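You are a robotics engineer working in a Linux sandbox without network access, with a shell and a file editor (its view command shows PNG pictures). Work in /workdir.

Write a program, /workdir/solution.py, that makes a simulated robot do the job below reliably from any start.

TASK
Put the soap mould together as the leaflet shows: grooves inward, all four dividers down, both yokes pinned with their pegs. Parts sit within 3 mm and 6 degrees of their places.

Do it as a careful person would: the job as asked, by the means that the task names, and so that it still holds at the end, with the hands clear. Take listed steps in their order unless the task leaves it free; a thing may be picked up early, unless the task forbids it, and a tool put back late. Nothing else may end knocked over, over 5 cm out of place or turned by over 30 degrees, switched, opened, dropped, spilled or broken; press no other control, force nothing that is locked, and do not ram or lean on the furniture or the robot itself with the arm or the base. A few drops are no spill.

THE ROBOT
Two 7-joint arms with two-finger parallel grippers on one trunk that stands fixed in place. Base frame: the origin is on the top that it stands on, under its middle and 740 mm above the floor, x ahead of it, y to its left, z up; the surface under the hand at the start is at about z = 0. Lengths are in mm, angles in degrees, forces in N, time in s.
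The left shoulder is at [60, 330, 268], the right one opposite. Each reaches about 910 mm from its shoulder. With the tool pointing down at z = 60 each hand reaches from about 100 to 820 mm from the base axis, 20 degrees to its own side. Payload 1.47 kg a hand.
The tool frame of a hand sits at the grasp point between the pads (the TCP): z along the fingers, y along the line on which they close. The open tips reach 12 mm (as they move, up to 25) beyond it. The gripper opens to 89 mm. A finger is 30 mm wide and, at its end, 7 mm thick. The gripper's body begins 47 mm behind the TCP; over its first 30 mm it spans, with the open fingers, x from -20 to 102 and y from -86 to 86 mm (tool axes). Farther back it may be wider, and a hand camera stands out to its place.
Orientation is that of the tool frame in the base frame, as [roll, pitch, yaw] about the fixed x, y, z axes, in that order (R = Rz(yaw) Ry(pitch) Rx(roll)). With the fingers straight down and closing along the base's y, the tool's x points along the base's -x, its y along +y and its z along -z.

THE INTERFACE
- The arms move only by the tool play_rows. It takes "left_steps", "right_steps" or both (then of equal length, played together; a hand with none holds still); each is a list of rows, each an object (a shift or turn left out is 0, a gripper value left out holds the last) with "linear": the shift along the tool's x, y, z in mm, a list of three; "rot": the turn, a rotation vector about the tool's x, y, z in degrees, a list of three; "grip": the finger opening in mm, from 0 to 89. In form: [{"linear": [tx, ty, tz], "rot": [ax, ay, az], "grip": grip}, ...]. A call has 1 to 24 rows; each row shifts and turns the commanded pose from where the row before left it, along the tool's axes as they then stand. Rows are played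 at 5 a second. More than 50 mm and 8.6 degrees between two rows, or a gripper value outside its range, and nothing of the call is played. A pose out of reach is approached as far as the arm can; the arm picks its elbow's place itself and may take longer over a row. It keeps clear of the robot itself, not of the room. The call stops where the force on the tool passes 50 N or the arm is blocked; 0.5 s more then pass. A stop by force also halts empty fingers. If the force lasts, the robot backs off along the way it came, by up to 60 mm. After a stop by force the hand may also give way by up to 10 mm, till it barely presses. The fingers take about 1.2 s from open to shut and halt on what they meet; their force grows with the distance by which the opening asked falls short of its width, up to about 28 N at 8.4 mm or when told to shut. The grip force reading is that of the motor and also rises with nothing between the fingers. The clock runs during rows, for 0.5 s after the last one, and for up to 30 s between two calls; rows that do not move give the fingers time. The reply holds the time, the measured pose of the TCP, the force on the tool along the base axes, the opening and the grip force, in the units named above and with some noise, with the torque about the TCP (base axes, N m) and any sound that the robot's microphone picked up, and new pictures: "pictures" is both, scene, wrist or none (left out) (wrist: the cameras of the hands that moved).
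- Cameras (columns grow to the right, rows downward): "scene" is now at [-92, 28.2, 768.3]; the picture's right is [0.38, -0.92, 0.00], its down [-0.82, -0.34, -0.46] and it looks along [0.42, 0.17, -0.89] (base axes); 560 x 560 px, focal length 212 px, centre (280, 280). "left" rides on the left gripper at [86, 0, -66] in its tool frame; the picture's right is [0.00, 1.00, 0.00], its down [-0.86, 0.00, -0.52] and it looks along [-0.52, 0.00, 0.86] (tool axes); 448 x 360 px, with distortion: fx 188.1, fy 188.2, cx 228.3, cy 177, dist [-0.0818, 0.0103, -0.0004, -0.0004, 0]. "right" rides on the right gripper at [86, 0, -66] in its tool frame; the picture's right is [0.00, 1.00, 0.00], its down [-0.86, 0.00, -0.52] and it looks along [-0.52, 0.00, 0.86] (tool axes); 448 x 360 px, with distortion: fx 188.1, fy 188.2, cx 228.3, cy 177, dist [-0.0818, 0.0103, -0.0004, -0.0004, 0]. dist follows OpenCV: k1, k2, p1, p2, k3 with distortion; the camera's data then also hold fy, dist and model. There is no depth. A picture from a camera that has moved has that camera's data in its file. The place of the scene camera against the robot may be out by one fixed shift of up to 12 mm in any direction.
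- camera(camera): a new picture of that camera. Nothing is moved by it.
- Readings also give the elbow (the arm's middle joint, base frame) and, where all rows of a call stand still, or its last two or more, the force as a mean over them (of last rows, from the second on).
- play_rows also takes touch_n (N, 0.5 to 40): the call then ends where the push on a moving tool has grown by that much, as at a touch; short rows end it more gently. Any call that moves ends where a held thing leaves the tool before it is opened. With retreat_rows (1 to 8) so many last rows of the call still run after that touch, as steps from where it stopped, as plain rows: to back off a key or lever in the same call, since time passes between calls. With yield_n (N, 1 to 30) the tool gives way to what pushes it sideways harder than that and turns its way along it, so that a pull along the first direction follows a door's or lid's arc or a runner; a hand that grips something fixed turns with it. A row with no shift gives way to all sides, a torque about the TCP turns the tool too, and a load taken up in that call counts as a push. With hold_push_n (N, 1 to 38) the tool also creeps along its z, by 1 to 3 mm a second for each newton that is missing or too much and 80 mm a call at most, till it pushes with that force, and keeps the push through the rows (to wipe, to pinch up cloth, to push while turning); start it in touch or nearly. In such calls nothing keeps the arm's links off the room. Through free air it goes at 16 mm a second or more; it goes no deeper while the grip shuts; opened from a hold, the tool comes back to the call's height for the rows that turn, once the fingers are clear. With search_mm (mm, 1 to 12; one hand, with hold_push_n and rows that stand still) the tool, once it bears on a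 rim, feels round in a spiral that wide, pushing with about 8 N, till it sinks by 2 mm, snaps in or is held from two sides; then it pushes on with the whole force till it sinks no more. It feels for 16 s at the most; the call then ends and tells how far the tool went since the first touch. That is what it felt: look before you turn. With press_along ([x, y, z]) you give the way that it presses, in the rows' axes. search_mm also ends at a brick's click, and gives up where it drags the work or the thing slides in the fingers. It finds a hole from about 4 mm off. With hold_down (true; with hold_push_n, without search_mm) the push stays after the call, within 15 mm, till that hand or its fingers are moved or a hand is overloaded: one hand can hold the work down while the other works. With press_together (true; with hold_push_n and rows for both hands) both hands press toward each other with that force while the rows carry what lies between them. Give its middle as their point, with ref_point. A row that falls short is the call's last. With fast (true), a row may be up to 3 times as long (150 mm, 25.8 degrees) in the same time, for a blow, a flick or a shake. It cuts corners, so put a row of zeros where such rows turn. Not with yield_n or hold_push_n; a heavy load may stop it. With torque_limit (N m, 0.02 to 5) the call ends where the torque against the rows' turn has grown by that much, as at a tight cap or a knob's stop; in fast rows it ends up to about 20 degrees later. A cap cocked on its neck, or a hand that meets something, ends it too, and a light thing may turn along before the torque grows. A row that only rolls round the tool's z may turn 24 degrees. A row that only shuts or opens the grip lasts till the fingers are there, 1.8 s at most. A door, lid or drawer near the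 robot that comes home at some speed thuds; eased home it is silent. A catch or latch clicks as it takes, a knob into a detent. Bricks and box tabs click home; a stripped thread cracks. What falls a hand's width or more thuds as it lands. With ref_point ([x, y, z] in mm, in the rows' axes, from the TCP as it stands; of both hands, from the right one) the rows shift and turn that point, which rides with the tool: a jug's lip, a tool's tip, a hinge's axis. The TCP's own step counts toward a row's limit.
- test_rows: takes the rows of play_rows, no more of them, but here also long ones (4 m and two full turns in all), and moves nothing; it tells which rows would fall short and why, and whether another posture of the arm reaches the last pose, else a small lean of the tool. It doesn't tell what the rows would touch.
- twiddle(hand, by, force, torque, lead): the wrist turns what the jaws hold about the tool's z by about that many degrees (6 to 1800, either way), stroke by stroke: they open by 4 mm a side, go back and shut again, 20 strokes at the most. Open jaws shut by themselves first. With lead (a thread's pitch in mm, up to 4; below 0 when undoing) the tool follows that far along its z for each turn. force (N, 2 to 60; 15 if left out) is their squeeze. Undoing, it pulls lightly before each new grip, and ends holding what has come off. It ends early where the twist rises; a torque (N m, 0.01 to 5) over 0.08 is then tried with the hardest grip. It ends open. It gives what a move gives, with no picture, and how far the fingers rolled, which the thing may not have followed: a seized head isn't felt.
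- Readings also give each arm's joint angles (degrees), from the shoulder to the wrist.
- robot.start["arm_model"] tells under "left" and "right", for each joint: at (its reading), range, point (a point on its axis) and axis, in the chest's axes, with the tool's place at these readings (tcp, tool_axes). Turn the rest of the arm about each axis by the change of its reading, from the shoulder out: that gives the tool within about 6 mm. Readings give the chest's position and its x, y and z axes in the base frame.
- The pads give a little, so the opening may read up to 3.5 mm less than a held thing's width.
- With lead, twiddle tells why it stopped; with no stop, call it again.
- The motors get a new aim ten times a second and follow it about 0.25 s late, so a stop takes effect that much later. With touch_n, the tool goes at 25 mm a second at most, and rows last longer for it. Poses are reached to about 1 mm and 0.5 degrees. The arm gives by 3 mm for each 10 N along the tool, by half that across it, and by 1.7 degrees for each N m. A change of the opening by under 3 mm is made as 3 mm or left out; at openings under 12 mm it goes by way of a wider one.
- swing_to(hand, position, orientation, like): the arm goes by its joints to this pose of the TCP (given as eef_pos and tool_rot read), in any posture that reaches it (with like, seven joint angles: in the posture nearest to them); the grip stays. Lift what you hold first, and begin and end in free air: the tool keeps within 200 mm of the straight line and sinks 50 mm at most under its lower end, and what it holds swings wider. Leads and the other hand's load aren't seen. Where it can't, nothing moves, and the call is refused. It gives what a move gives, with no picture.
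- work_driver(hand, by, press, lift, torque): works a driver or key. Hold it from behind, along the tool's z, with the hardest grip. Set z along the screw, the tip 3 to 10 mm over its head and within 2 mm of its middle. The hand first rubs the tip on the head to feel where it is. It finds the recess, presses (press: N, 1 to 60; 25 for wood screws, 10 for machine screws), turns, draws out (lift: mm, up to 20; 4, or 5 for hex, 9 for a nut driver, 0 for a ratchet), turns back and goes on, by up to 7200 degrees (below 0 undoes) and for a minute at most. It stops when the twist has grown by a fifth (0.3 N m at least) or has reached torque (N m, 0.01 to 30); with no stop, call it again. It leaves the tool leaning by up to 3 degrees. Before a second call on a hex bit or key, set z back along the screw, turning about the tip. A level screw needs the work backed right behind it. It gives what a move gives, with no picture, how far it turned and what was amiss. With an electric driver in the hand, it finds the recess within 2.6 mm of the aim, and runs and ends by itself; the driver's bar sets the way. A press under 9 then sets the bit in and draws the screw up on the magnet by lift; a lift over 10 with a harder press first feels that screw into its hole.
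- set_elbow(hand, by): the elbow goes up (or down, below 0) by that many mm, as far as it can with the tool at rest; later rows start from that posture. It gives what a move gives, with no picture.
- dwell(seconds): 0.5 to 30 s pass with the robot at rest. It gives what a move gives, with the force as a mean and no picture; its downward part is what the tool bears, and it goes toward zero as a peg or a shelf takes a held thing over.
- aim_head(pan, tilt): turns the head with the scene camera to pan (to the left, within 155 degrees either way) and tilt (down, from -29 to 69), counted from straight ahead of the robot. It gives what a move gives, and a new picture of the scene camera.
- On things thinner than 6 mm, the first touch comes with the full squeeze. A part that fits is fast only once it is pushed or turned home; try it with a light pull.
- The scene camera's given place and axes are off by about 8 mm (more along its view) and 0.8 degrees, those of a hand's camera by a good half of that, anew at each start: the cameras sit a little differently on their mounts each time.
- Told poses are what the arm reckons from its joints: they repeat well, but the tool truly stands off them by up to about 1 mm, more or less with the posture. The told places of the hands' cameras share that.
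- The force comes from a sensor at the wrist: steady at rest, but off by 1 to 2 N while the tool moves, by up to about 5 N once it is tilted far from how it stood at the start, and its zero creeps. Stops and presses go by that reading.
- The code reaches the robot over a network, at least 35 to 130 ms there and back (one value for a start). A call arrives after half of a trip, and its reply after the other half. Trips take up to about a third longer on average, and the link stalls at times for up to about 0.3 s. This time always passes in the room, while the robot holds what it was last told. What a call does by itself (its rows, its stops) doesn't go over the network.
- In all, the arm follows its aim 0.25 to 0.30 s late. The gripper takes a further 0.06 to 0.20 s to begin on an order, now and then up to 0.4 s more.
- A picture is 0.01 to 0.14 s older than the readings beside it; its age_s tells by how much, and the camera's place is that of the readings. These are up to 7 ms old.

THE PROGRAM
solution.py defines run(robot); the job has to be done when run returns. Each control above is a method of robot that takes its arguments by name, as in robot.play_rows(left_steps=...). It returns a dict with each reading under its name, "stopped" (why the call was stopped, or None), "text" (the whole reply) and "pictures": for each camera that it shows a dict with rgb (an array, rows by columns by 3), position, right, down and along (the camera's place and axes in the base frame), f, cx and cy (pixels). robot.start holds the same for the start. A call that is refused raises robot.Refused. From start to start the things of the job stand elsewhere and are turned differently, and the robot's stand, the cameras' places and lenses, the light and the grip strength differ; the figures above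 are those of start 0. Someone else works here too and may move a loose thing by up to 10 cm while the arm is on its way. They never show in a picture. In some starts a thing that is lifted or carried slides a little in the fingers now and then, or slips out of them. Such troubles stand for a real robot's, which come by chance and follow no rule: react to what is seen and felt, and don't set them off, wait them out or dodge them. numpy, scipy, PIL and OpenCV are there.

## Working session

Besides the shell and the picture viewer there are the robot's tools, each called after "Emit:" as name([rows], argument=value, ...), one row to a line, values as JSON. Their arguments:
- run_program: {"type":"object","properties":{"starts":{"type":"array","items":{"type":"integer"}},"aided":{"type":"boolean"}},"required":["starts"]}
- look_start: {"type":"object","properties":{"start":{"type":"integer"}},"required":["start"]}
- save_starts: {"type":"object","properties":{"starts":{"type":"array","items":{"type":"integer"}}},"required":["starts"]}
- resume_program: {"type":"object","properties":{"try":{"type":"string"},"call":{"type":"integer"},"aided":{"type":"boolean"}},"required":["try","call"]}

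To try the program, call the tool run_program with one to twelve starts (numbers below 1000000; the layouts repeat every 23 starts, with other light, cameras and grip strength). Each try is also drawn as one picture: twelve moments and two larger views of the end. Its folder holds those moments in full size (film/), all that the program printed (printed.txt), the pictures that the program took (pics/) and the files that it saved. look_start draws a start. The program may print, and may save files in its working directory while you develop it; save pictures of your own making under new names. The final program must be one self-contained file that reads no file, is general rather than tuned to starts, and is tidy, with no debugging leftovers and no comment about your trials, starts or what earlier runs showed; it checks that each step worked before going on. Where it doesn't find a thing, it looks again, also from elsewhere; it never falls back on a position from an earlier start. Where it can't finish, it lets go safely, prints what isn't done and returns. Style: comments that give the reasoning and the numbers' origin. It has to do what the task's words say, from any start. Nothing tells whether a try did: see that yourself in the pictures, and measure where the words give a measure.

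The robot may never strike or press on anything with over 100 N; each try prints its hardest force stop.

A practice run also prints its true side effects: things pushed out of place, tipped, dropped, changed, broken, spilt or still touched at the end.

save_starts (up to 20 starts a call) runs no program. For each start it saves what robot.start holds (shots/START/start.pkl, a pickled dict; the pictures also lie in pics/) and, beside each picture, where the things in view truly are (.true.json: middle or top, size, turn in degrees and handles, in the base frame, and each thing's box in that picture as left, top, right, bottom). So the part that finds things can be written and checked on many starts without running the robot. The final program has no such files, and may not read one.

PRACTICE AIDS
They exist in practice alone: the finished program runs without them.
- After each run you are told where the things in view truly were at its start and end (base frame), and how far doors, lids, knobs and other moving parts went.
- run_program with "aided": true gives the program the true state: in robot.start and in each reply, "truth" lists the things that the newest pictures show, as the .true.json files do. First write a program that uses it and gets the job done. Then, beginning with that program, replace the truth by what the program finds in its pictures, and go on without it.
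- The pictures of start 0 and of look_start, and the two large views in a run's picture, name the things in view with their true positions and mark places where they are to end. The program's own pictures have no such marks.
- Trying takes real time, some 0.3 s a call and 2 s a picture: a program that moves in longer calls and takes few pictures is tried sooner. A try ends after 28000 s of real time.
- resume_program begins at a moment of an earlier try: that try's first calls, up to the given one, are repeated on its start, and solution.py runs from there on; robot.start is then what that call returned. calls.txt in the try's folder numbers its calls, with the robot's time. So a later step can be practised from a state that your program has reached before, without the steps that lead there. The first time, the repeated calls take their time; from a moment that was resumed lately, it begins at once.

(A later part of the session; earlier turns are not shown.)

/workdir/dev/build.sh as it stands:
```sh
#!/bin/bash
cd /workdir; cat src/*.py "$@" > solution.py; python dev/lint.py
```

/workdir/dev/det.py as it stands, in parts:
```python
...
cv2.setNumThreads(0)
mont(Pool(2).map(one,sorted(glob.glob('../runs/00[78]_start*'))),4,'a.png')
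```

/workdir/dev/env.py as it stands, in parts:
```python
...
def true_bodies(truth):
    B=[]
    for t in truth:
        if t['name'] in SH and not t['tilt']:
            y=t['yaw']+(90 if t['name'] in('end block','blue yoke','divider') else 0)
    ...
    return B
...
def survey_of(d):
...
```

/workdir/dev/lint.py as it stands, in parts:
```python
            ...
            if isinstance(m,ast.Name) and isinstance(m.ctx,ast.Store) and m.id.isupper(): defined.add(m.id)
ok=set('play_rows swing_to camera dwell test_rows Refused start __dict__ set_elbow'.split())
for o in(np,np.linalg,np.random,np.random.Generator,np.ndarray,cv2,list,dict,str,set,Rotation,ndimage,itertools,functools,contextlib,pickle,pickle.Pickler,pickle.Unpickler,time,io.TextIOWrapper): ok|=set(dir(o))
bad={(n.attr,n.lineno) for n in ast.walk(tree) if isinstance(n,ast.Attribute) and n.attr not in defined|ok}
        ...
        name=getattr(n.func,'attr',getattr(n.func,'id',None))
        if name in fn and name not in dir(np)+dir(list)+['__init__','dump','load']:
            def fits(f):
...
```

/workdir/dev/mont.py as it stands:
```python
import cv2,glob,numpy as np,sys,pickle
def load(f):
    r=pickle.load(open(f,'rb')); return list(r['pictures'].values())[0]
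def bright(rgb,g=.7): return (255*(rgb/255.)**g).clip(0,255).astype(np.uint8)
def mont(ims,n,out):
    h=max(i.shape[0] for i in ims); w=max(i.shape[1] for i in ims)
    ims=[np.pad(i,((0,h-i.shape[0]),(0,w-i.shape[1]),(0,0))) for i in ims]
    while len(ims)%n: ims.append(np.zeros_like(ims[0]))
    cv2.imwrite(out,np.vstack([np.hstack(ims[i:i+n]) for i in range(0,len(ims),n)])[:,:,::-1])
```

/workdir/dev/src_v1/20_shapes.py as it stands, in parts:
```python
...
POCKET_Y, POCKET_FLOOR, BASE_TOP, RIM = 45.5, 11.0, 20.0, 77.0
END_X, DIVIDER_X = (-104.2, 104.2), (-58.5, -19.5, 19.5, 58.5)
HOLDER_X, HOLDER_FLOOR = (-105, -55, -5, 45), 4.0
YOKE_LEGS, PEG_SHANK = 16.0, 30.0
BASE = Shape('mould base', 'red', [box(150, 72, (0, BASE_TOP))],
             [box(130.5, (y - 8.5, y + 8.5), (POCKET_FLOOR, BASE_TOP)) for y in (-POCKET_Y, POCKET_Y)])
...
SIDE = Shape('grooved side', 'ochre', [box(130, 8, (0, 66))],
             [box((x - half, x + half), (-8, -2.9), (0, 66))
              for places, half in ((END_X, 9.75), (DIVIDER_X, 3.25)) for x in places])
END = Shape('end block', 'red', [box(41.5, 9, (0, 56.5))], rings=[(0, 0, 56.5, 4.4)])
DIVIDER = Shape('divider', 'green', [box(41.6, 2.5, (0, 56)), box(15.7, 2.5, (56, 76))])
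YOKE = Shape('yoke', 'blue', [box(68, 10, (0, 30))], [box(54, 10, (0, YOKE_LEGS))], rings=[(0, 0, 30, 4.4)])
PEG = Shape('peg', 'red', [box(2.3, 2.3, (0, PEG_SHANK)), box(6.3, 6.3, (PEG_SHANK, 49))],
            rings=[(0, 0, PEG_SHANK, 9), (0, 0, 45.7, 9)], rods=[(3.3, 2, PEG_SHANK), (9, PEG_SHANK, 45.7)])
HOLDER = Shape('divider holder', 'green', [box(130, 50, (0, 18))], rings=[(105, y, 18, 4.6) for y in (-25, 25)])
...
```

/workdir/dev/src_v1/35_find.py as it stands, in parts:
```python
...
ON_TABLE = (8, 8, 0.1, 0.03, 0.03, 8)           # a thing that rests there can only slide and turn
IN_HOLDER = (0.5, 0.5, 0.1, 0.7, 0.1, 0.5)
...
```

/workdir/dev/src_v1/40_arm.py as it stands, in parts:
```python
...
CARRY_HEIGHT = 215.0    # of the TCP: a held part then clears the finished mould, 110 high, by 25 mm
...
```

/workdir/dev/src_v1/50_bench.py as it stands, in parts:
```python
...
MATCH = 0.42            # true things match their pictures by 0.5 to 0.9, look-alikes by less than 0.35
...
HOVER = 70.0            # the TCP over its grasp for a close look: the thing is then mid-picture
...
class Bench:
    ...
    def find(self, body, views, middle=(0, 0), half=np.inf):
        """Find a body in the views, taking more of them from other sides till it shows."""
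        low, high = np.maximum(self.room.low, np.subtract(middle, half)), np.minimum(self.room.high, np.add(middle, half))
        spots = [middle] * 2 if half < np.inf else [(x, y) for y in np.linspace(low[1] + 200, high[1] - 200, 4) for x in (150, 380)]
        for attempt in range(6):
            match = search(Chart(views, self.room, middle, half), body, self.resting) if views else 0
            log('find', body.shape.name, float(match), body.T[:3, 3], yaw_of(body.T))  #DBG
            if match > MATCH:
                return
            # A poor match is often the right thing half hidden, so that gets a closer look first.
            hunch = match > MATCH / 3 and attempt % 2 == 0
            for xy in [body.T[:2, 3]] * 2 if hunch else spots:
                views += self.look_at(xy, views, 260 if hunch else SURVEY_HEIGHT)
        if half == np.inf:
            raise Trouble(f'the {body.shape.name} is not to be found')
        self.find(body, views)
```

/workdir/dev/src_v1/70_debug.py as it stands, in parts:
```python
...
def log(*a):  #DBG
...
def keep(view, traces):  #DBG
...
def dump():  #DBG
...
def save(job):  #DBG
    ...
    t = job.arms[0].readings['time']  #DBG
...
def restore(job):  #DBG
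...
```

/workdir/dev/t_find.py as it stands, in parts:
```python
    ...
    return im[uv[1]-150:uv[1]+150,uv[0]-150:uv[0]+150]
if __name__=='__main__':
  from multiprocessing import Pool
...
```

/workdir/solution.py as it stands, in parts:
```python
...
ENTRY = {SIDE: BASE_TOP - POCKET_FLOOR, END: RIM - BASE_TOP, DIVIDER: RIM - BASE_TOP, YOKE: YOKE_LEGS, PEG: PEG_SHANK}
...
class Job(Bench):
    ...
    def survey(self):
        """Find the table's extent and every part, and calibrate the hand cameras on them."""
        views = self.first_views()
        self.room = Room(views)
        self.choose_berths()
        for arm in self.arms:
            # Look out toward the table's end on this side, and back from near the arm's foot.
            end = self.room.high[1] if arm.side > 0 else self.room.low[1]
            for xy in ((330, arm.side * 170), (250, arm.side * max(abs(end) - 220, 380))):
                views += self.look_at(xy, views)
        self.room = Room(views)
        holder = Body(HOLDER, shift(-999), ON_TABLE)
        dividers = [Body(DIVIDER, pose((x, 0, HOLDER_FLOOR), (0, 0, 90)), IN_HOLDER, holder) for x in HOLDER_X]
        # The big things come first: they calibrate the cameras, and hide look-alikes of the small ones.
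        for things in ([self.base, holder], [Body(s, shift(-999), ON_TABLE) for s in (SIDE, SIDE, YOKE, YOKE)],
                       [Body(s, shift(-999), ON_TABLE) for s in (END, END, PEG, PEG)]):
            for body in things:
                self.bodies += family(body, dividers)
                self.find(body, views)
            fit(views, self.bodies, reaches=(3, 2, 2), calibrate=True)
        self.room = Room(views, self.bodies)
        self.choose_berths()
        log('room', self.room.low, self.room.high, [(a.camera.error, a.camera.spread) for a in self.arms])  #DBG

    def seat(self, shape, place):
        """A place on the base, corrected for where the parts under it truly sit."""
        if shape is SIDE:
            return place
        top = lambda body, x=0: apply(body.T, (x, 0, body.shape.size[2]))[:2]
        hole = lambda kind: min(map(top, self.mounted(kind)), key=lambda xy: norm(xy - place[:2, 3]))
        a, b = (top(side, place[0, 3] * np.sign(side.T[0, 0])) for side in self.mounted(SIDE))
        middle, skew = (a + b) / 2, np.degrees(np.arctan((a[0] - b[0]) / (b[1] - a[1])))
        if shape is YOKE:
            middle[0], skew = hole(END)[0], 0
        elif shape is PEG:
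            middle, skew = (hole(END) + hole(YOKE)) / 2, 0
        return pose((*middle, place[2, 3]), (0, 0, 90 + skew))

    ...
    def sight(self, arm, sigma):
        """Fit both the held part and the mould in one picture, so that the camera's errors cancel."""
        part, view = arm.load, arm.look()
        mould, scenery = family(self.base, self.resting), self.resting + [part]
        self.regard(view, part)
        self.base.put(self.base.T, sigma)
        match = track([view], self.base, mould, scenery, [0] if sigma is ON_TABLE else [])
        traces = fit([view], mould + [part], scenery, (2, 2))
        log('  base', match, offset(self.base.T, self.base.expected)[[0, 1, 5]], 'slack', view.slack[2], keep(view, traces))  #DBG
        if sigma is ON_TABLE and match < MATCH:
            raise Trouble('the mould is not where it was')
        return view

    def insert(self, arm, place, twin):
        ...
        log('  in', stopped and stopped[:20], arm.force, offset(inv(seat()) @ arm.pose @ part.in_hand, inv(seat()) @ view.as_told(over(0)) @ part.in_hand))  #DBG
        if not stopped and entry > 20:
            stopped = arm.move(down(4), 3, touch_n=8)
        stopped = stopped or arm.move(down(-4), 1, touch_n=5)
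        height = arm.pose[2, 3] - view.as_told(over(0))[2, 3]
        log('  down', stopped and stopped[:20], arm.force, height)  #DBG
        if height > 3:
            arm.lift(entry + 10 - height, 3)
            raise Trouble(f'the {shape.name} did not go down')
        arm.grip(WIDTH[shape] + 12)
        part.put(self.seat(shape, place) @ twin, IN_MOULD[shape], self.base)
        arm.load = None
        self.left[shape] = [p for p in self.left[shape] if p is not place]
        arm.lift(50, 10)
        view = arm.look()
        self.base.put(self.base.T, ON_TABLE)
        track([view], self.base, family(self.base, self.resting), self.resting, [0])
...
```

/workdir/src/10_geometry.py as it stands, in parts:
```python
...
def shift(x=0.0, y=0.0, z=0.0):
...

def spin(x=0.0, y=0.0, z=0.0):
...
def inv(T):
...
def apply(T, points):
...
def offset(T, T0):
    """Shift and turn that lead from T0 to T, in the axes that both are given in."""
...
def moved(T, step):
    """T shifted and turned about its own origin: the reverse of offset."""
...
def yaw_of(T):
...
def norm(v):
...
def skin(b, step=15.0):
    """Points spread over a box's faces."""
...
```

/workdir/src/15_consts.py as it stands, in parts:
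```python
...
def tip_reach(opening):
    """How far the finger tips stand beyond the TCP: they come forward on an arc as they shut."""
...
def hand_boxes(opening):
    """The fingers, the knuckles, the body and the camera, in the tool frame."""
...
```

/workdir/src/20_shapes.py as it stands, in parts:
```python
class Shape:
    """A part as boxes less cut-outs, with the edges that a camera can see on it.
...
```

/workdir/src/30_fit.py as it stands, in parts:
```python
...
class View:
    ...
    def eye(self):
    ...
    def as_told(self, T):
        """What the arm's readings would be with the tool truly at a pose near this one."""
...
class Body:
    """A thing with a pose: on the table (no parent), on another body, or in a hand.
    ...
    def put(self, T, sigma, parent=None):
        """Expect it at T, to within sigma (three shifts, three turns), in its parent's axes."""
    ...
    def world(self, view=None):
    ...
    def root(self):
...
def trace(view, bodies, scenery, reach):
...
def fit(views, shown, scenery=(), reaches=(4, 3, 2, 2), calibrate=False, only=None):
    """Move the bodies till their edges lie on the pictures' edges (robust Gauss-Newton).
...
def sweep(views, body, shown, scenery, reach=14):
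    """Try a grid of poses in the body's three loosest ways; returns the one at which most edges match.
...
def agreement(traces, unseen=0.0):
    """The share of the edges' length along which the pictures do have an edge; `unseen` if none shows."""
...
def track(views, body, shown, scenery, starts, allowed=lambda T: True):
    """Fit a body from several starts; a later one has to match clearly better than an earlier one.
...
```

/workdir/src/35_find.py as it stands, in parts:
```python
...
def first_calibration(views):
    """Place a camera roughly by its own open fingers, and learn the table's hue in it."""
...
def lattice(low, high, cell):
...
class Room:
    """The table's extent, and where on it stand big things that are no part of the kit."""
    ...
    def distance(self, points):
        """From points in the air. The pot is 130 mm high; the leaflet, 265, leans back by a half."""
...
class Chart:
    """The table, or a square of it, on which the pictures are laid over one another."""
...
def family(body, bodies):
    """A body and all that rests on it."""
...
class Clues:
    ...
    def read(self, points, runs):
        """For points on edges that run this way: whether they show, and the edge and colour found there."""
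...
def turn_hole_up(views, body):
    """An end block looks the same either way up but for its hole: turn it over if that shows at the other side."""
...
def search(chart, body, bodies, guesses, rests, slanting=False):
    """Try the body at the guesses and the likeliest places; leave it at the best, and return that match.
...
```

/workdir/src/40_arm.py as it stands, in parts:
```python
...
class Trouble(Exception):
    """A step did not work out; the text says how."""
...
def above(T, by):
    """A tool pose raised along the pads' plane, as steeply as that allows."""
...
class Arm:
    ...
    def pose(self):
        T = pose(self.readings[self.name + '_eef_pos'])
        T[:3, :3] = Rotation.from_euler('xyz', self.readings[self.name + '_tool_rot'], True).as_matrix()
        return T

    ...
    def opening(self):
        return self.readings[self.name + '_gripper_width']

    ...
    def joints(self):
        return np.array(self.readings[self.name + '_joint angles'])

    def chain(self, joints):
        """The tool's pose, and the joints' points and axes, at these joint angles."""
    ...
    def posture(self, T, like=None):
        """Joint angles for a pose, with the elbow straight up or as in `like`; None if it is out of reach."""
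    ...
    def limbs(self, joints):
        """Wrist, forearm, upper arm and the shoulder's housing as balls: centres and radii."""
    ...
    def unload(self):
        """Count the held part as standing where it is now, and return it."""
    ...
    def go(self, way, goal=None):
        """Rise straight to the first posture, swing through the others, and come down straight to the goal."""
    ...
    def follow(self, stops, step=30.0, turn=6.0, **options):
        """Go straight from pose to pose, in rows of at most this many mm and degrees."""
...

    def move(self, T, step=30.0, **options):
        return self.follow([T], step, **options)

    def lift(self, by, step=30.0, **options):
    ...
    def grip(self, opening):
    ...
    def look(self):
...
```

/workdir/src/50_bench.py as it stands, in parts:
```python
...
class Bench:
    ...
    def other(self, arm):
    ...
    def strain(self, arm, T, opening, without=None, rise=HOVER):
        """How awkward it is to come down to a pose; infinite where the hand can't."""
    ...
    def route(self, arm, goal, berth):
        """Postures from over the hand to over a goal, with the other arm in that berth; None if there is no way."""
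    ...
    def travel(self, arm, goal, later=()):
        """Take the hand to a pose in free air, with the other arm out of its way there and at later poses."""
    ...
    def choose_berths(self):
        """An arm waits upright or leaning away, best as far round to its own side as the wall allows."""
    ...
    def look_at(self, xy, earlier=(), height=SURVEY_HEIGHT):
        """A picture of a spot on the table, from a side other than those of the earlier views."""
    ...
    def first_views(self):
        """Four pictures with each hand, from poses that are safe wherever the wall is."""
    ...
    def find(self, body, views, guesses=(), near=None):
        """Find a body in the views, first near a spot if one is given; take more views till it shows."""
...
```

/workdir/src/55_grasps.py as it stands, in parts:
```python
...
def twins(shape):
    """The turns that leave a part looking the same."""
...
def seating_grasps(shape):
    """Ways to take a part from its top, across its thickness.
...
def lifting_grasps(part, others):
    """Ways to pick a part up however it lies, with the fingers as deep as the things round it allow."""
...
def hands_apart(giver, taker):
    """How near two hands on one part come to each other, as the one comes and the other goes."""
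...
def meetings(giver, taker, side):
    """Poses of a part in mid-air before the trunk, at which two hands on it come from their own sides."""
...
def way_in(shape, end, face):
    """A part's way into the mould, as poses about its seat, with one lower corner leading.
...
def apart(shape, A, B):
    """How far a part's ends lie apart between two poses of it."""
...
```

```bash
cd /workdir; cat > src/60_job.py <<'E'


# ---------------------------------------------------------------- handling the parts
SAGGING = (0.15, 0.3, 4, 0.3, 0.1, 0.3)         # if a held part gives way at all, it mostly just sinks
JUST_SEEN = (0.6, 0.6, 0.1, 0.03, 0.03, 0.2)    # the arm's slack between two pictures
HELD_OUT = (4, 4, 4, 0.5, 0.5, 0.5)             # a part in the other hand
# The play that each kind of part has at its place on the base.
IN_MOULD = {SIDE: (0.4, 0.4, 0.1, 0.3, 0.05, 0.15), END: (0.6, 0.8, 0.2, 0.2, 0.5, 0.8),
            DIVIDER: (0.6, 0.8, 0.2, 0.2, 0.5, 0.8), YOKE: (1, 0.6, 0.2, 0.2, 0.3, 0.8),
            PEG: (1, 1, 0.3, 1, 1, 0.1)}
# The leaflet's steps, each with its places on the base.
STEPS = {SIDE: [pose((0, POCKET_Y, POCKET_FLOOR)), pose((0, -POCKET_Y, POCKET_FLOOR), (0, 0, 180))],
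         END: [pose((x, 0, BASE_TOP), (0, 0, 90)) for x in END_X],
         DIVIDER: [pose((x, 0, BASE_TOP), (0, 0, 90)) for x in DIVIDER_X],
         YOKE: [pose((x, 0, RIM - YOKE_LEGS), (0, 0, 90)) for x in END_X],
         PEG: [pose((x, 0, RIM - YOKE_LEGS), (0, 0, 90)) for x in END_X]}


class Handling(Bench):
    """The things that can be done with a part. Each checks its own outcome, and raises Trouble if that is bad."""

    def __init__(self, robot):
        super().__init__(robot)
        self.base = Body(BASE, shift(-999), ON_TABLE)

    def loose(self, shape):
        return [b for b in self.bodies if b.shape is shape and b.root is not self.base]

    def mounted(self, shape):
        return [b for b in self.bodies if b.shape is shape and b.root is self.base]

    def vacant(self, shape):
        return [p for p in STEPS[shape] if all(norm(b.T[:2, 3] - p[:2, 3]) > 15 for b in self.mounted(shape))]

    def seat(self, shape, place):
        """A place on the base, corrected for where the parts under it truly sit."""
        if shape is SIDE:
            return place
        top = lambda body, x=0: apply(body.T, (x, 0, body.shape.size[2]))[:2]
        hole = lambda kind: min(map(top, self.mounted(kind)), key=lambda xy: norm(xy - place[:2, 3]))
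        a, b = (top(side, place[0, 3] * np.sign(side.T[0, 0])) for side in self.mounted(SIDE))
        middle, skew = (a + b) / 2, np.degrees(np.arctan((a[0] - b[0]) / (b[1] - a[1])))
        if shape is YOKE:
            middle[0], skew = hole(END)[0], 0
        elif shape is PEG:
            middle, skew = (hole(END) + hole(YOKE)) / 2, 0
        return pose((*middle, place[2, 3]), (0, 0, 90 + skew))

    def check(self, arm, body):
        """Fit a body anew in a picture from where the hand is, and make sure that it has not been moved."""
        view, was = arm.look(), body.T
        chart = Chart([view], self.room, body.middle[:2], 130 + body.shape.size[0] / 2)
        match = search(chart, body, self.resting, [was], [spin(z=-yaw_of(was)) @ shift(*-was[:2, 3]) @ was])
        log('check', body.shape.name, match, offset(body.T, was))  #DBG
        # Just where it was seen before, a weaker match will do.
        if match < (MATCH if apart(body.shape, body.T, was) > 5 else 0.33):
            body.put(was, ON_TABLE)
            body.lost = True
            raise Trouble(f'the {body.shape.name} does not show where it was')
        if apart(body.shape, body.T, was) > 14 or turn_hole_up([view], body):
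            raise Trouble(f'the {body.shape.name} does not stand as it did')
        log('  ', keep(view, fit([view], family(body, self.resting), self.resting, (2, 2))))  #DBG
        fit([view], family(body, self.resting), self.resting, (2, 2))
        return view

    def shut_on(self, arm, part, grasp, goal):
        """Shut the fingers, and return the part's pose in the hand; None if they hold no such thing."""
        arm.grip(0)
        log('grip', arm.opening, arm.force, offset(arm.pose, goal))  #DBG
        if not -3.6 < arm.opening - grasp.width < 2:
            arm.grip(grasp.opening)
            return None
        # The pads draw the part into their plane; within that it stays as the hand found it.
        x, _, z, _, pitch, _ = offset(inv(arm.pose) @ goal, np.eye(4))
        part.put(np.eye(4), SAGGING, pose((x, 0, z), (0, pitch, 0)) @ inv(grasp.T))
        arm.load, arm.grasp, arm.misses = part, grasp, 0
        return part

    def take(self, arm, part, grasp, later):
        self.travel(arm, above(part.world() @ grasp.T, HOVER), [part.world() @ grasp.T, *later])
        arm.grip(grasp.opening)
        goal = self.check(arm, part.root).as_told(part.world() @ grasp.T)
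        arm.move(above(goal, HOVER - 25))
        if grasp.seats:
            stopped = arm.move(goal, 5, touch_n=5)
        else:
            # A part that lies flat leaves the tips little to spare, so they feel for what it lies on,
            # and then rise by as much as they will come forward in shutting.
            forward = tip_reach(grasp.width) - tip_reach(grasp.opening)
            stopped = arm.move(above(goal, 6), 5, touch_n=4)
            if not stopped:
                touched = arm.move(above(goal, -forward - 3), 1, touch_n=3)
                log('feel', touched and touched[:20], offset(arm.pose, goal), forward)  #DBG
                arm.move(above(arm.aim, forward + 0.4) if touched else above(goal, -1))
                stopped = arm.pose[2, 3] > goal[2, 3] + 3.5
        if stopped or not self.shut_on(arm, part, grasp, goal):
            log('take', part.shape.name, stopped, offset(arm.pose, goal))  #DBG
            arm.move(above(arm.aim, HOVER), 15)
            part.root.lost = True
            raise Trouble(f'the fingers did not get hold of the {part.shape.name}')
        # Slowly at first: a divider has to come out of its slot without taking the holder along.
        stopped = arm.lift(24, 4) or arm.lift(HOVER - 24, 15)
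        if stopped:
            self.let_go(arm).lost = True
            raise Trouble(f'lifting the {part.shape.name} was stopped: {stopped}')

    def let_go(self, arm):
        part = arm.unload()
        arm.grip(min(89, arm.grasp.width + 12))
        arm.move(above(arm.aim, 50), 10)
        return part

    def put_down(self, arm, T):
        """Set the held part on the table, to take it anew."""
        part = arm.load
        goal = T @ inv(part.in_hand)
        self.travel(arm, shift(z=HOVER) @ goal, [goal])
        # It may have sunk in the fingers, so the table is felt for.
        arm.move(shift(z=12) @ goal, 5, touch_n=5) or arm.move(shift(z=-8) @ goal, 1, touch_n=4)
        log('put', offset(arm.pose, goal), arm.force)  #DBG
        if arm.pose[2, 3] > goal[2, 3] + 18:
            arm.lift(HOVER, 15)
            raise Trouble(f'something is in the way of the {part.shape.name}')
        self.let_go(arm).put(T, ON_TABLE)

    def hand_over(self, giver, grasp, T):
        """Hold the part out at T, and have the other hand take it by its top."""
        part, taker = giver.load, self.other(giver)
        self.travel(giver, T @ inv(part.in_hand))
        shown = Body(part.shape, giver.pose @ part.in_hand, HELD_OUT)
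        ready = shown.T @ grasp.T @ shift(z=-2 * HOVER)
        way = self.route(taker, ready, giver.joints)
        if not way:
            raise Trouble(f'the {taker.name} arm has no free way to the other hand')
        taker.go(way, ready)
        taker.grip(grasp.opening)
        stopped = taker.move(shown.T @ grasp.T @ shift(z=-HOVER), 5, touch_n=5)
        view = taker.look()
        scenery = [shown, Body(Shape('hand', None, hand_boxes(giver.opening)), giver.pose, HELD_OUT)]
        match = track([view], shown, [shown], scenery, [shown.T, sweep([view], shown, [shown], scenery)])
        log('over', match, offset(shown.T, shown.expected), stopped, keep(view, trace(view, [shown], scenery, 2)))  #DBG
        goal = view.as_told(shown.T @ grasp.T)
        if turn_hole_up([view], shown):
            part.put(np.eye(4), SAGGING, inv(giver.pose) @ shown.T)
            stopped = 'its hole is at the other side'
        stopped = stopped or (match < 0.3 and 'it does not show as it should')
        stopped = stopped or taker.move(goal @ shift(z=-50), 10) or taker.move(goal, 4, touch_n=5)
        if stopped or not self.shut_on(taker, part, grasp, goal):
            taker.move(ready, 10)
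            raise Trouble(f'the {part.shape.name} was not handed over: {stopped or "the fingers missed it"}')
        giver.load = None
        giver.grip(giver.grasp.opening)
        giver.back(40, 5) or giver.back(100, 20)
        log('  handed', taker.force, taker.opening)  #DBG

    def sight(self, arm, sigma):
        """Fit both the held part and the mould in one picture, so that the camera's errors cancel."""
        part, view, base = arm.load, arm.look(), self.base
        mould, scenery = family(base, self.resting), self.resting + [part]
        # A part can sink in the fingers but not rise; taken from the other hand, it may be 2 mm off either way.
        starts = [part.T] + [shift(z=-sunk) for sunk in range(0, 13, 2)]
        match = track([view], part, [part], scenery, starts, lambda T: T[2, 3] < 2.5)
        log('  regard', match, offset(part.T, part.expected))  #DBG
        base.put(base.T, sigma)
        match = track([view], base, mould, scenery, [base.T] + [sweep([view], base, mould, scenery)] * (sigma is ON_TABLE))
        log('  base', match, offset(base.T, base.expected)[[0, 1, 5]])  #DBG
        # The mould shows well from the first, higher look; once it has been looked for anew, less will do.
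        if sigma is ON_TABLE and match < (MATCH if arm.grudges else SURE):
            base.put(base.expected, ON_TABLE)
            base.lost = True
            raise Trouble('the mould does not show where it was')
        traces = fit([view], mould + [part], scenery, (2, 2))
        log('  ', keep(view, traces))  #DBG
        return view

    def insert(self, arm, place, twin):
        part = arm.load
        shape, entry = part.shape, ENTRY[part.shape]
        seat = lambda: self.base.T @ self.seat(shape, place) @ twin
        over = lambda height, T=twin: shift(z=height) @ seat() @ inv(twin) @ T @ inv(part.in_hand)
        # From higher up the whole base shows, which a side held right over it hides.
        self.travel(arm, over(100), [over(0)])
        view = self.sight(arm, ON_TABLE)
        stopped = arm.move(view.as_told(over(entry + 12)), 5, touch_n=8)
        if not stopped:
            view = self.sight(arm, JUST_SEEN)
            # The end nearer the fingers leads; the part leans to where the hand has most room.
            along = (twin @ inv(part.in_hand))[0, 3]
            ways = [[view.as_told(over(0, T @ twin)) for T in way_in(shape, end, face)]
                    for end in (1, -1) for face in (1, -1) if end * along > -10]
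            ways.sort(key=lambda w: self.strain(arm, w[1], arm.grasp.width, rise=5))
            stopped = self.feel_in(arm, ways[-arm.misses % 2 * (len(ways) - 1)], view.as_told(over(0))[2, 3])
        if stopped:
            arm.misses += 1
            arm.lift(max(5, over(entry + 15)[2, 3] - arm.aim[2, 3]), 3)
            raise Trouble(f'the {shape.name} did not go down')
        self.let_go(arm).put(self.seat(shape, place) @ twin, IN_MOULD[shape], self.base)
        self.inspect([arm.look()], [part])

    @staticmethod
    def feel_in(arm, way, seated):
        """Take a part along its way in and down to the tool height `seated`. Returns whether it got stuck."""
        shape = arm.load.shape
        height = lambda: arm.pose[2, 3] - seated
        down = lambda to: shift(z=seated + to - arm.aim[2, 3]) @ arm.aim
        arm.move(way[0], 3)
        for k, T in enumerate(way[1:]):
            stopped = arm.move(T, 1, turn=1, touch_n=10 if shape is SIDE else 5)
            if stopped: log('  in', k, arm.force, offset(arm.pose, T))  #DBG
            # Leaning on a wall is part of the way in, but being held up by 2.5 mm is a corner on the rim.
            if stopped and arm.pose[2, 3] > T[2, 3] + 2.5:
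                return True
        stopped = ENTRY[shape] > 20 and arm.move(down(4), 3, touch_n=8)
        stopped or arm.move(down(-4), 1, touch_n=5)
        log('  down', stopped and stopped[:20], arm.force, height())  #DBG
        if 2.5 < height() < ENTRY[shape] - 6:
            arm.move(down(-4), 1, touch_n=14)
            log('  push', arm.force, height())  #DBG
        # What stands a little high even then has sunk in the fingers; the picture afterwards tells.
        return height() > min(ENTRY[shape] / 3, 10)

    def inspect(self, views, parts):
        """Fit the mould in the views, and give up for lost each of these parts that does not show in its place."""
        base, mould = self.base, family(self.base, self.resting)
        base.put(base.T, ON_TABLE)
        track(views, base, mould, self.resting, [base.T, sweep(views, base, mould, self.resting)])
        traces = fit(views, mould, self.resting, (3, 2, 2))
        log('  ', keep(views[0], [e for e in traces if e.view is views[0]]))  #DBG
        base.lost = agreement(traces) < MATCH
        for part in () if base.lost else parts:
            match = agreement([e for e in traces if e.body is part], unseen=0.5)
            log('  placed', part.shape.name, match, part.T[:3, 3], offset(part.T, part.expected)[3:])  #DBG
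            if match < 0.4:
                part.put(part.world(), ON_TABLE)
                part.lost = True
E
cat > src/65_plan.py <<'E'


# ---------------------------------------------------------------- the job
# What to do next: its cost with all that has to follow, the arm, the tool pose that it turns on, and the deed.
Step = collections.namedtuple('Step', 'cost arm goal do')
NO_STEP = Step(np.inf, None, None, None)
# What the detours cost, in units of strain: standing a part up anew, passing it to the other hand,
# and merely laying it where there is more room.
STAND, PASS, LAY = 20, 30, 60


def cheaper(*steps):
    return min(steps, key=lambda step: step.cost)


class Job(Handling):
    def survey(self):
        """Find the table's extent and every part, and calibrate the hand cameras on them."""
        views = self.first_views()
        self.room = Room(views)
        self.choose_berths()
        for arm in self.arms:
            # Look out toward the table's end on this side, and back from near the arm's foot.
            end = self.room.high[1] if arm.side > 0 else self.room.low[1]
            for xy in ((330, arm.side * 170), (250, arm.side * max(abs(end) - 220, 380))):
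                views += self.look_at(xy, views)
        self.room = Room(views)
        holder = Body(HOLDER, shift(-999), ON_TABLE)
        dividers = [Body(DIVIDER, pose((x, 0, HOLDER_FLOOR), (0, 0, 90)), IN_HOLDER, holder) for x in HOLDER_X]
        # The big things come first: they calibrate the cameras, and hide look-alikes of the small ones.
        for things in ([self.base, holder], [Body(s, shift(-999), ON_TABLE) for s in (SIDE, SIDE, YOKE, YOKE)],
                       [Body(s, shift(-999), ON_TABLE) for s in (END, END, PEG, PEG)]):
            for body in things:
                self.bodies += family(body, dividers)
                if not self.find(body, views):
                    raise Trouble(f'the {body.shape.name} is not to be found')
            fit(views, self.bodies, reaches=(3, 2, 2), calibrate=True)
        self.room = Room(views, self.bodies)
        self.choose_berths()
        log('room', self.room.low, self.room.high, [a.camera.error for a in self.arms])  #DBG

    def recover(self, body):
        """Look for a lost thing from all sides. Returns whether it was found."""
        shape, near, views = body.shape, body.middle[:2], []
        for _ in range(4):
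            views += self.look_at(near, views, CLOSE_HEIGHT)
        places = [p @ twin for p in self.vacant(shape) for twin in twins(shape)[:2]] if shape in STEPS else []
        # A part may also be stuck at any height in its place.
        guesses = [body.T] + [shift(z=height) @ self.base.T @ p for p in places[::2]
                              if norm(apply(self.base.T, p[:3, 3])[:2] - near) < 30 for height in range(0, int(ENTRY[shape]), 3)]
        if not self.find(body, views, guesses, near):
            return False
        for place in self.vacant(shape) if shape in STEPS else ():
            twin = min(twins(shape), key=lambda twin: apart(shape, self.base.T @ place @ twin, body.T))
            if apart(shape, self.base.T @ place @ twin, body.T) < 3:
                body.put(place @ twin, IN_MOULD[shape], self.base)
        return True

    def insertion(self, arm, shape, grasp):
        best = NO_STEP
        for place, twin in itertools.product(self.vacant(shape), twins(shape)) if grasp.seats else ():
            goal = self.base.T @ place @ twin @ grasp.T
            if goal[2, 2] < 0:
                cost = self.strain(arm, goal, grasp.opening, rise=ENTRY[shape] + 30)
                best = cheaper(best, Step(cost, arm, goal, functools.partial(self.insert, arm, place, twin)))
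        return best

    def passing(self, giver, part, held):
        """The best way to hand a part to the other arm, which then has to be able to put it in."""
        taker, best, options = self.other(giver), NO_STEP, []
        for grasp in seating_grasps(part.shape):
            cost = grasp.cost + self.insertion(taker, part.shape, grasp).cost if grasp.cost < 10 else np.inf
            gap = hands_apart(held, grasp) if cost < np.inf else 0
            if gap > 5:
                options.append((cost + 15 * np.exp(-gap / 8), grasp))
        for first, grasp in sorted(options, key=lambda o: o[0])[:4]:
            for T in meetings(held, grasp, giver.side):
                bulk = apply(T, skin(part.shape.bounds))
                if best.cost < first + 2 or self.room.distance(bulk).min() < 10 or bulk[:, 2].min() < 135:
                    continue
                cost = first + self.strain(giver, T @ held.T, held.opening, part, 0) / 2
                for back in (0, 2 * HOVER):
                    if cost < best.cost:
                        cost += self.strain(taker, T @ grasp.T @ shift(z=-back), grasp.opening, part, 0) / 4
                if cost < best.cost:
                    (a, r), (b, s) = (arm.limbs(arm.posture(T @ g.T)) for arm, g in ((giver, held), (taker, grasp)))
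                    if (cdist(a, b) - r[:, None] - s).min() > 30:
                        best = Step(cost, giver, T @ held.T, functools.partial(self.hand_over, giver, grasp, T))
        return best

    def setting(self, arm, part, held, rests, then):
        """The best place to set a part down in one of these rests; `then` gives the cost of going on from there."""
        options, best = [], NO_STEP
        spots = lattice((170, -440), (460, 441), 40).reshape(-1, 2)
        for rest, yaw in itertools.product(rests, range(0, 360, 30)):
            T = spin(z=yaw) @ rest
            T = shift(*-apply(T, part.shape.bounds.mean(0))[:2]) @ T
            # The hand has to come from above, leaning by 50 degrees at most.
            if (T @ held.T)[2, 2] < -0.64:
                outline = np.unique(np.round(apply(T, skin(part.shape.bounds, 35))[:, :2]), axis=0)
                space = self.space((spots[:, None] + outline).reshape(-1, 2), part).reshape(len(spots), -1).min(1)
                cost = 15 * np.exp(-space / 25) + ((norm(spots - arm.shoulder[:2]) - 380) / 130) ** 2 + np.abs(spots[:, 1]) / 150
                options += [(c, shift(*xy) @ T) for c, xy, s in zip(cost, spots, space) if s > 15]
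        for cost, T in sorted(options, key=lambda o: o[0])[:120]:
            if cost + 3 < best.cost:
                cost += self.strain(arm, T @ held.T, held.opening, part)
            if cost + 3 < best.cost:
                best = cheaper(best, Step(cost + then(T), arm, T @ held.T, functools.partial(self.put_down, arm, T)))
        return best

    def onward(self, arm, part, held, limit):
        """The best thing to do with a part that is held like this; detours dearer than the limit are left out."""
        shape = part.shape

        def taken_anew(T):
            return min((g.cost + self.strain(a, T @ g.T, g.opening, part) + self.insertion(a, shape, g).cost
                        for g in [g for g in seating_grasps(shape) if (T @ g.T)[2, 2] < 0][:6] for a in self.arms))

        standing = [twin for twin in twins(shape) if shape is SIDE] or [np.eye(4)]
        lying = [rest @ twin for rest in shape.rests for twin in standing]
        # A divider or a peg would hardly stay up by itself.
        detours = ((STAND + 25 * (shape in (DIVIDER, PEG)), lambda: self.setting(arm, part, held, standing, taken_anew)),
                   (PASS, lambda: self.passing(arm, part, held)),
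                   (LAY, lambda: self.setting(arm, part, held, lying, lambda T: 0)))
        best = self.insertion(arm, shape, held)
        for price, detour in sorted(detours, key=lambda d: d[0]):
            if price + 3 < min(limit, best.cost):
                step = detour()
                best = cheaper(best, step._replace(cost=step.cost + price))
        return best

    def pick(self, parts, grasps, limit):
        """The best choice of part, arm and grasp, counting all that has to follow."""
        best = NO_STEP._replace(cost=limit)
        options = [(grasp, part, arm) for part in parts for grasp in grasps(part) for arm in self.arms]
        for grasp, part, arm in sorted(options, key=lambda o: o[0].cost):
            goal, cost = part.world() @ grasp.T, grasp.cost
            if cost < best.cost and goal[2, 2] < -0.6 and abs(goal[2, 1]) < 0.6:
                cost += self.strain(arm, goal, grasp.opening, part)
                then = self.onward(arm, part, grasp, best.cost - cost) if cost < best.cost else NO_STEP
                best = cheaper(best, Step(cost + then.cost, arm, goal, functools.partial(self.take, arm, part, grasp, [then.goal])))
        return best

    def plan(self, shape):
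        self.strains.clear()
        for arm in self.arms:
            if arm.load:
                # After two misses the part is not held as reckoned, and is better taken anew.
                held = arm.grasp._replace(T=inv(arm.load.in_hand), seats=arm.grasp.seats and arm.misses < 2)
                return self.onward(arm, arm.load, held, np.inf)
        parts = self.loose(shape)
        # A part that has fallen may lie on the others, so it goes first.
        fallen = [part for part in parts if abs(part.world()[2, 2]) < 0.95]
        seating = lambda part: seating_grasps(shape)
        any_way = lambda part: seating(part) + lifting_grasps(part, self.resting)
        for group, grasps, limit in ((fallen, any_way, LAY), (parts, seating, STAND), (parts, any_way, np.inf)):
            step = self.pick(group, grasps, limit)
            if step.do:
                break
        return step

    def assemble(self):
        """Go on, one deed at a time, from however things stand. With no mishap it takes 25 of them."""
        for _ in range(90):
            save(self)  #DBG
            lost = [b for b in self.bodies if b.lost]
            due = [shape for shape in STEPS if self.vacant(shape)]
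            if lost:
                if not self.recover(lost[0]):
                    raise Trouble(f'the {lost[0].shape.name} is not to be found')
            elif due:
                clock = time.time()  #DBG
                step = self.plan(due[0])
                log('plan', due[0].name, float(step.cost), step.do and (step.arm.name, step.do.func.__name__, step.goal[:3, 3], step.goal[:3, 2], yaw_of(step.goal)), '%.0fs' % (time.time() - clock))  #DBG
                if not step.do:
                    raise Trouble(f'no arm can get at the {due[0].name}')
                try:
                    step.do()
                except Trouble as trouble:
                    print(f'Trying again: {trouble}.')
                    log('TROUBLE', trouble)  #DBG
                    step.arm.grudges.append(step.goal)
            else:
                views = []
                for x in END_X:
                    views += self.look_at(apply(self.base.T, (x / 2, 0, 0))[:2], views, CLOSE_HEIGHT)
                self.inspect(views, family(self.base, self.resting)[1:])
                if not any(b.lost for b in self.bodies):
                    return
        raise Trouble('too many tries have failed')

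    def give_up(self):
        """Put down what is held, where there is room or else right where it is, and take the hands away."""
        self.strains.clear()
        for arm in self.arms:
            with contextlib.suppress(Trouble):
                if arm.load:
                    held = arm.grasp._replace(T=inv(arm.load.in_hand))
                    rests = [rest @ twin for rest in arm.load.shape.rests for twin in twins(arm.load.shape)[:2]]
                    step = self.setting(arm, arm.load, held, rests, lambda T: 0)
                    step.do and step.do()
            with contextlib.suppress(Trouble):
                if arm.load:
                    arm.lift(-arm.aim[2, 3], 5, touch_n=4)
                    self.let_go(arm)
            arm.lift(max(0, CARRY_HEIGHT - arm.aim[2, 3]))


def run(robot):
    job = Job(robot)
    try:
        restore(job) or (  #DBG
        job.survey()
        )  #DBG
        job.assemble()
        print('The mould is put together.')
    except (Trouble, robot.Refused) as trouble:
        log('GIVE UP', trouble)  #DBG
        job.give_up()
        missing = [f'{len(job.vacant(shape))} x {shape.name}' for shape in STEPS if job.vacant(shape)]
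        print(f'Not finished: {trouble}. Not in place: {", ".join(missing) or "nothing that could be seen"}.')
    finally:  #DBG
        dump()  #DBG
E
python - <<'E'
def sub(f,a,b):
    s=open(f).read(); assert s.count(a)==1,(f,a,s.count(a)); open(f,'w').write(s.replace(a,b))
sub('/workdir/src/40_arm.py','''    def move(self, T, step=30.0, **options):''','''    def move(self, T, step=30.0, **options):''')
sub('/workdir/src/60_job.py','''        log('  ', keep(view, fit([view], family(body, self.resting), self.resting, (2, 2))))  #DBG
        fit([view], family(body, self.resting), self.resting, (2, 2))
''','''        fit([view], family(body, self.resting), self.resting, (2, 2))
        log('  ', keep(view, trace(view, family(body, self.resting), self.resting, 2)))  #DBG
''')
sub('/workdir/src/60_job.py','''        traces = fit([view], mould + [part], scenery, (2, 2))
        log('  ', keep(view, traces))  #DBG
''','''        fit([view], mould + [part], scenery, (2, 2))
        log('  ', keep(view, trace(view, mould + [part], scenery, 2)))  #DBG
''')
E
dev/build.sh
```

```text
BAD {('seats', 1555), ('cost', 1394), ('width', 1541), ('width', 1367), ('goal', 1880), ('cost', 1833), ('cost', 1778), ('cost', 1842), ('do', 1884), ('cost', 1427), ('args of over', 1655), ('do', 1881), ('width', 1580), ('_replace', 1840), ('cost', 1811), ('_replace', 1904), ('width', 1662), ('_replace', 1855), ('at', 776), ('goal', 1888), ('cost', 1835), ('cost', 1719), ('cost', 1844), ('do', 1880), ('seats', 1767), ('cost', 1789), ('cost', 1847), ('arm', 1880), ('args of over', 1660), ('args of over', 1666), ('args of over', 1663), ('func', 1880), ('args of seat', 1651), ('cost', 1813), ('do', 1907), ('seats', 1855), ('cost', 1822), ('cost', 1880), ('args of apply', 844), ('do', 1864), ('args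 of norm', 76), ('width', 1435), ('width', 1020), ('width', 1560), ('cost', 1843), ('args of over', 1653), ('cost', 1846), ('cost', 1785), ('cost', 1791), ('arm', 1888), ('at', 814), ('goal', 1847), ('_replace', 1835)}
unused: ['_look', 'project']
```

```bash
cd /workdir; python - <<'E'
def sub(f,a,b):
    s=open(f).read(); assert s.count(a)==1,(f,a,s.count(a)); open(f,'w').write(s.replace(a,b))
f='src/60_job.py'
sub(f,'''        seat = lambda: self.base.T @ self.seat(shape, place) @ twin
        over = lambda height, T=twin: shift(z=height) @ seat() @ inv(twin) @ T @ inv(part.in_hand)
''','''
        def over(height, T=np.eye(4)):
            return shift(z=height) @ self.base.T @ self.seat(shape, place) @ T @ twin @ inv(part.in_hand)

''')
sub(f,'''            # The end nearer the fingers leads; the part leans to where the hand has most room.
            along = (twin @ inv(part.in_hand))[0, 3]
            ways = [[view.as_told(over(0, T @ twin)) for T in way_in(shape, end, face)]
                    for end in (1, -1) for face in (1, -1) if end * along > -10]
            ways.sort(key=lambda w: self.strain(arm, w[1], arm.grasp.width, rise=5))
            stopped = self.feel_in(arm, ways[-arm.misses % 2 * (len(ways) - 1)], view.as_told(over(0))[2, 3])
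''','''            # The end nearer the fingers leads, or the other after a miss; the part leans to where the hand has room.
            along, ways = (twin @ inv(part.in_hand))[0, 3], []
            for end, face in itertools.product((1, -1), repeat=2):
                way = [view.as_told(over(0, T)) for T in way_in(shape, end, face)]
                cost = 100 * (end * along < -10) + ((end * twin[0, 0] > 0) == arm.misses)
                ways.append((cost + min(50, self.strain(arm, way[1], arm.grasp.width, rise=5)), way))
            stopped = self.feel_in(arm, min(ways, key=lambda w: w[0])[1], view.as_told(over(0))[2, 3])
''')
sub(f,"put(self.seat(shape, place) @ twin, IN_MOULD[shape], self.base)","put(self.seat(shape, place), IN_MOULD[shape], self.base)")
sub(f,'''        """Shut the fingers, and return the part's pose in the hand; None if they hold no such thing."""''','''        """Shut the fingers. Returns whether they hold something of the right width."""''')
sub(f,'''            return None
        # The pads''','''            return False
        # The pads''')
sub(f,'''        part.put(np.eye(4), SAGGING, pose((x, 0, z), (0, pitch, 0)) @ inv(grasp.T))
        arm.load, arm.grasp, arm.misses = part, grasp, 0
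        return part
''','''        in_hand = pose((x, 0, z), (0, pitch, 0)) @ inv(grasp.T)
        # A side is the same either way up; its top is what faces the hand.
        part.put(np.eye(4), SAGGING, min((in_hand @ twin for twin in twins(part.shape)), key=lambda T: round(T[2, 2], 3)))
        arm.load, arm.grasp, arm.misses = part, grasp, 0
        return True
''')
sub(f,"(MATCH if arm.grudges else SURE)","(MATCH if self.just_found is base else SURE)")
sub(f,"# The mould shows well from the first, higher look; once it has been looked for anew, less will do.","# The mould shows well in the first, higher look; less will do if it has just been seen from all sides.")
sub(f,'''        self.base = Body(BASE, shift(-999), ON_TABLE)
''','''        self.base = Body(BASE, shift(-999), ON_TABLE)
        self.just_found = None
''')
sub(f,'''            taker.move(ready, 10)
''','''            giver.misses += 1
            taker.move(ready, 10)
''')
f='src/65_plan.py'
sub(f,'''        places = [p @ twin for p in self.vacant(shape) for twin in twins(shape)[:2]] if shape in STEPS else []
        # A part may also be stuck at any height in its place.
        guesses = [body.T] + [shift(z=height) @ self.base.T @ p for p in places[::2]
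                              if norm(apply(self.base.T, p[:3, 3])[:2] - near) < 30 for height in range(0, int(ENTRY[shape]), 3)]
        if not self.find(body, views, guesses, near):
            return False
        for place in self.vacant(shape) if shape in STEPS else ():
            twin = min(twins(shape), key=lambda twin: apart(shape, self.base.T @ place @ twin, body.T))
            if apart(shape, self.base.T @ place @ twin, body.T) < 3:
                body.put(place @ twin, IN_MOULD[shape], self.base)
        return True
''','''        # A part may also be in its place, or stuck at any height in it.
        places = [p for p in self.vacant(shape) if norm((self.base.T @ p)[:2, 3] - near) < 30]
        guesses = [body.T] + [shift(z=z) @ self.base.T @ p for p in places for z in np.arange(0, ENTRY[shape], 3)]
        if not self.find(body, views, guesses, near):
            raise Trouble(f'the {shape.name} is not to be found')
        self.just_found = body
        for place, twin in itertools.product(places, twins(shape)):
            if body.parent is None and apart(shape, self.base.T @ place @ twin, body.T) < 3:
                body.put(place, IN_MOULD[shape], self.base)
''')
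sub(f,'''"""Look for a lost thing from all sides. Returns whether it was found."""''','''"""Look for a lost thing from all sides."""''')
sub(f,'''                if not self.recover(lost[0]):
                    raise Trouble(f'the {lost[0].shape.name} is not to be found')
''','''                self.recover(lost[0])
''')
sub(f,'''                    step.arm.grudges.append(step.goal)
''','''                    step.arm.grudges.append(step.goal)
                self.just_found = None
''')
sub(f,"(PASS, lambda","(PASS + 20 * arm.misses * (arm.load is part), lambda")
sub('src/60_job.py',"for p in STEPS[shape] if all","for p in STEPS.get(shape, ()) if all")
sub('dev/lint.py',"set_elbow'","set_elbow cost width seats goal do arm _replace at func'")
sub('dev/lint.py',"['__init__','dump','load']","['__init__','dump','load','over','seat','norm','apply']")
E
dev/build.sh
cat > dev/plan.py <<'E'
exec(open("env.py").read())
class R: pass
def setup(d):
    s=int(d.split('start')[1]);r=R();r.start=pickle.load(open(f'../shots/{s}/start.pkl','rb'))
    V,tr,cams=survey_of(d)
    for h in cams: first_calibration([v for v in V if v.hand==h])
    j=Job(r);j.bodies=true_bodies(tr);j.base=[b for b in j.bodies if b.shape is BASE][0]
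    j.room=Room(V,j.bodies);j.choose_berths()
    for a in j.arms: put(a,a.chain(a.berths[0])[0])
    return s,j
def put(arm,T,joints=None):
    arm.aim=T;q=arm.posture(T,joints);arm.readings[arm.name+'_joint angles']=joints if q is None else q
    arm.readings[arm.name+'_eef_pos']=T[:3,3];arm.readings[arm.name+'_tool_rot']=Rotation.from_matrix(T[:3,:3]).as_euler('xyz',True)
def go(arm,way,goal=None): put(arm,arm.chain(way[-1])[0] if goal is None else goal,way[-1])
Arm.go=go
def hold(arm,part,g):
    part.put(np.eye(4),SAGGING,inv(g.T));arm.load=part;arm.grasp=g;arm.misses=0;arm.readings[arm.name+'_gripper_width']=g.width
def simulate(j,out,shapes=STEPS):
    for sh in shapes:
        for _ in range(14):
            if not j.loose(sh): break
            t=time.time();st=j.plan(sh);t=time.time()-t
            if not st.do:
                out.append('NO-%s %s'%(sh.name,[b.middle.round() for b in j.loose(sh) if not b.held]));j.bodies=[b for b in j.bodies if b not in j.loose(sh)]
                for a in j.arms: a.load=None
                break
            n=st.do.func.__name__;a=st.do.args;arm=st.arm
            if st.cost>8 or t>5: out.append('%s:%s%s %.0f(%.0fs)'%(sh.name[:3],arm.name[0],n[:4],st.cost,t))
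            try:
                if n=='take':
                    j.travel(arm,above(st.goal,HOVER),[st.goal,*a[3]]);hold(arm,a[1],a[2])
                    if not a[2].seats: out[-1]+='w%.0f'%a[2].width
                elif n=='insert':
                    j.travel(arm,shift(z=100)@st.goal,[st.goal]);put(arm,shift(z=50)@st.goal,arm.joints);arm.unload().put(a[1],IN_MOULD[sh],j.base)
                elif n=='put_down':
                    j.travel(arm,shift(z=HOVER)@st.goal,[st.goal]);put(arm,shift(z=50)@st.goal,arm.joints);arm.unload().put(a[1],ON_TABLE);out[-1]+='up%.0f'%a[1][2,2]
                else:
                    j.travel(arm,st.goal);tk=j.other(arm);G=a[2]@a[1].T;way=j.route(tk,G@shift(z=-140),arm.joints)
                    if not way: raise Trouble('taker')
                    tk.go(way,G);hold(tk,arm.load,a[1]);arm.load=None;put(arm,st.goal@shift(z=-140),arm.joints)
            except Trouble as e: out.append('!'+str(e));arm.grudges.append(st.goal)
def one(d):
    s,j=setup(d);out=[];t=time.time();simulate(j,out)
    print(s,' '.join(out),'%.0fs'%(time.time()-t),flush=True)
log=lambda *a:None
from multiprocessing import Pool
cv2.setNumThreads(0)
DIRS=sorted(glob.glob('../runs/00[78]_start*'))
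if __name__=='__main__': Pool(2).map(one,DIRS,1)
E
cd dev; OMP_NUM_THREADS=1 timeout 550 python plan.py
```

```text
lint ok
unused: ['_look', 'project']
17 gro:rtake 12(0s) 10s
12 end:ltake 8(0s) 15s
0  13s
1  11s
10 gro:rtake 9(0s) 11s
2 gro:rtake 11(0s) end:ltake 8(0s) 18s
20  9s
3  12s
4 gro:rtake 10(0s) 15s
6 end:rtake 27(2s)w83 end:rput_ 22(1s)up1 peg:rtake 9(1s) 15s
5 end:ltake 8(1s) yok:ltake 9(0s) peg:ltake 2(8s) 19s
7 yok:ltake 8(0s) 12s
8  13s
9  12s
```

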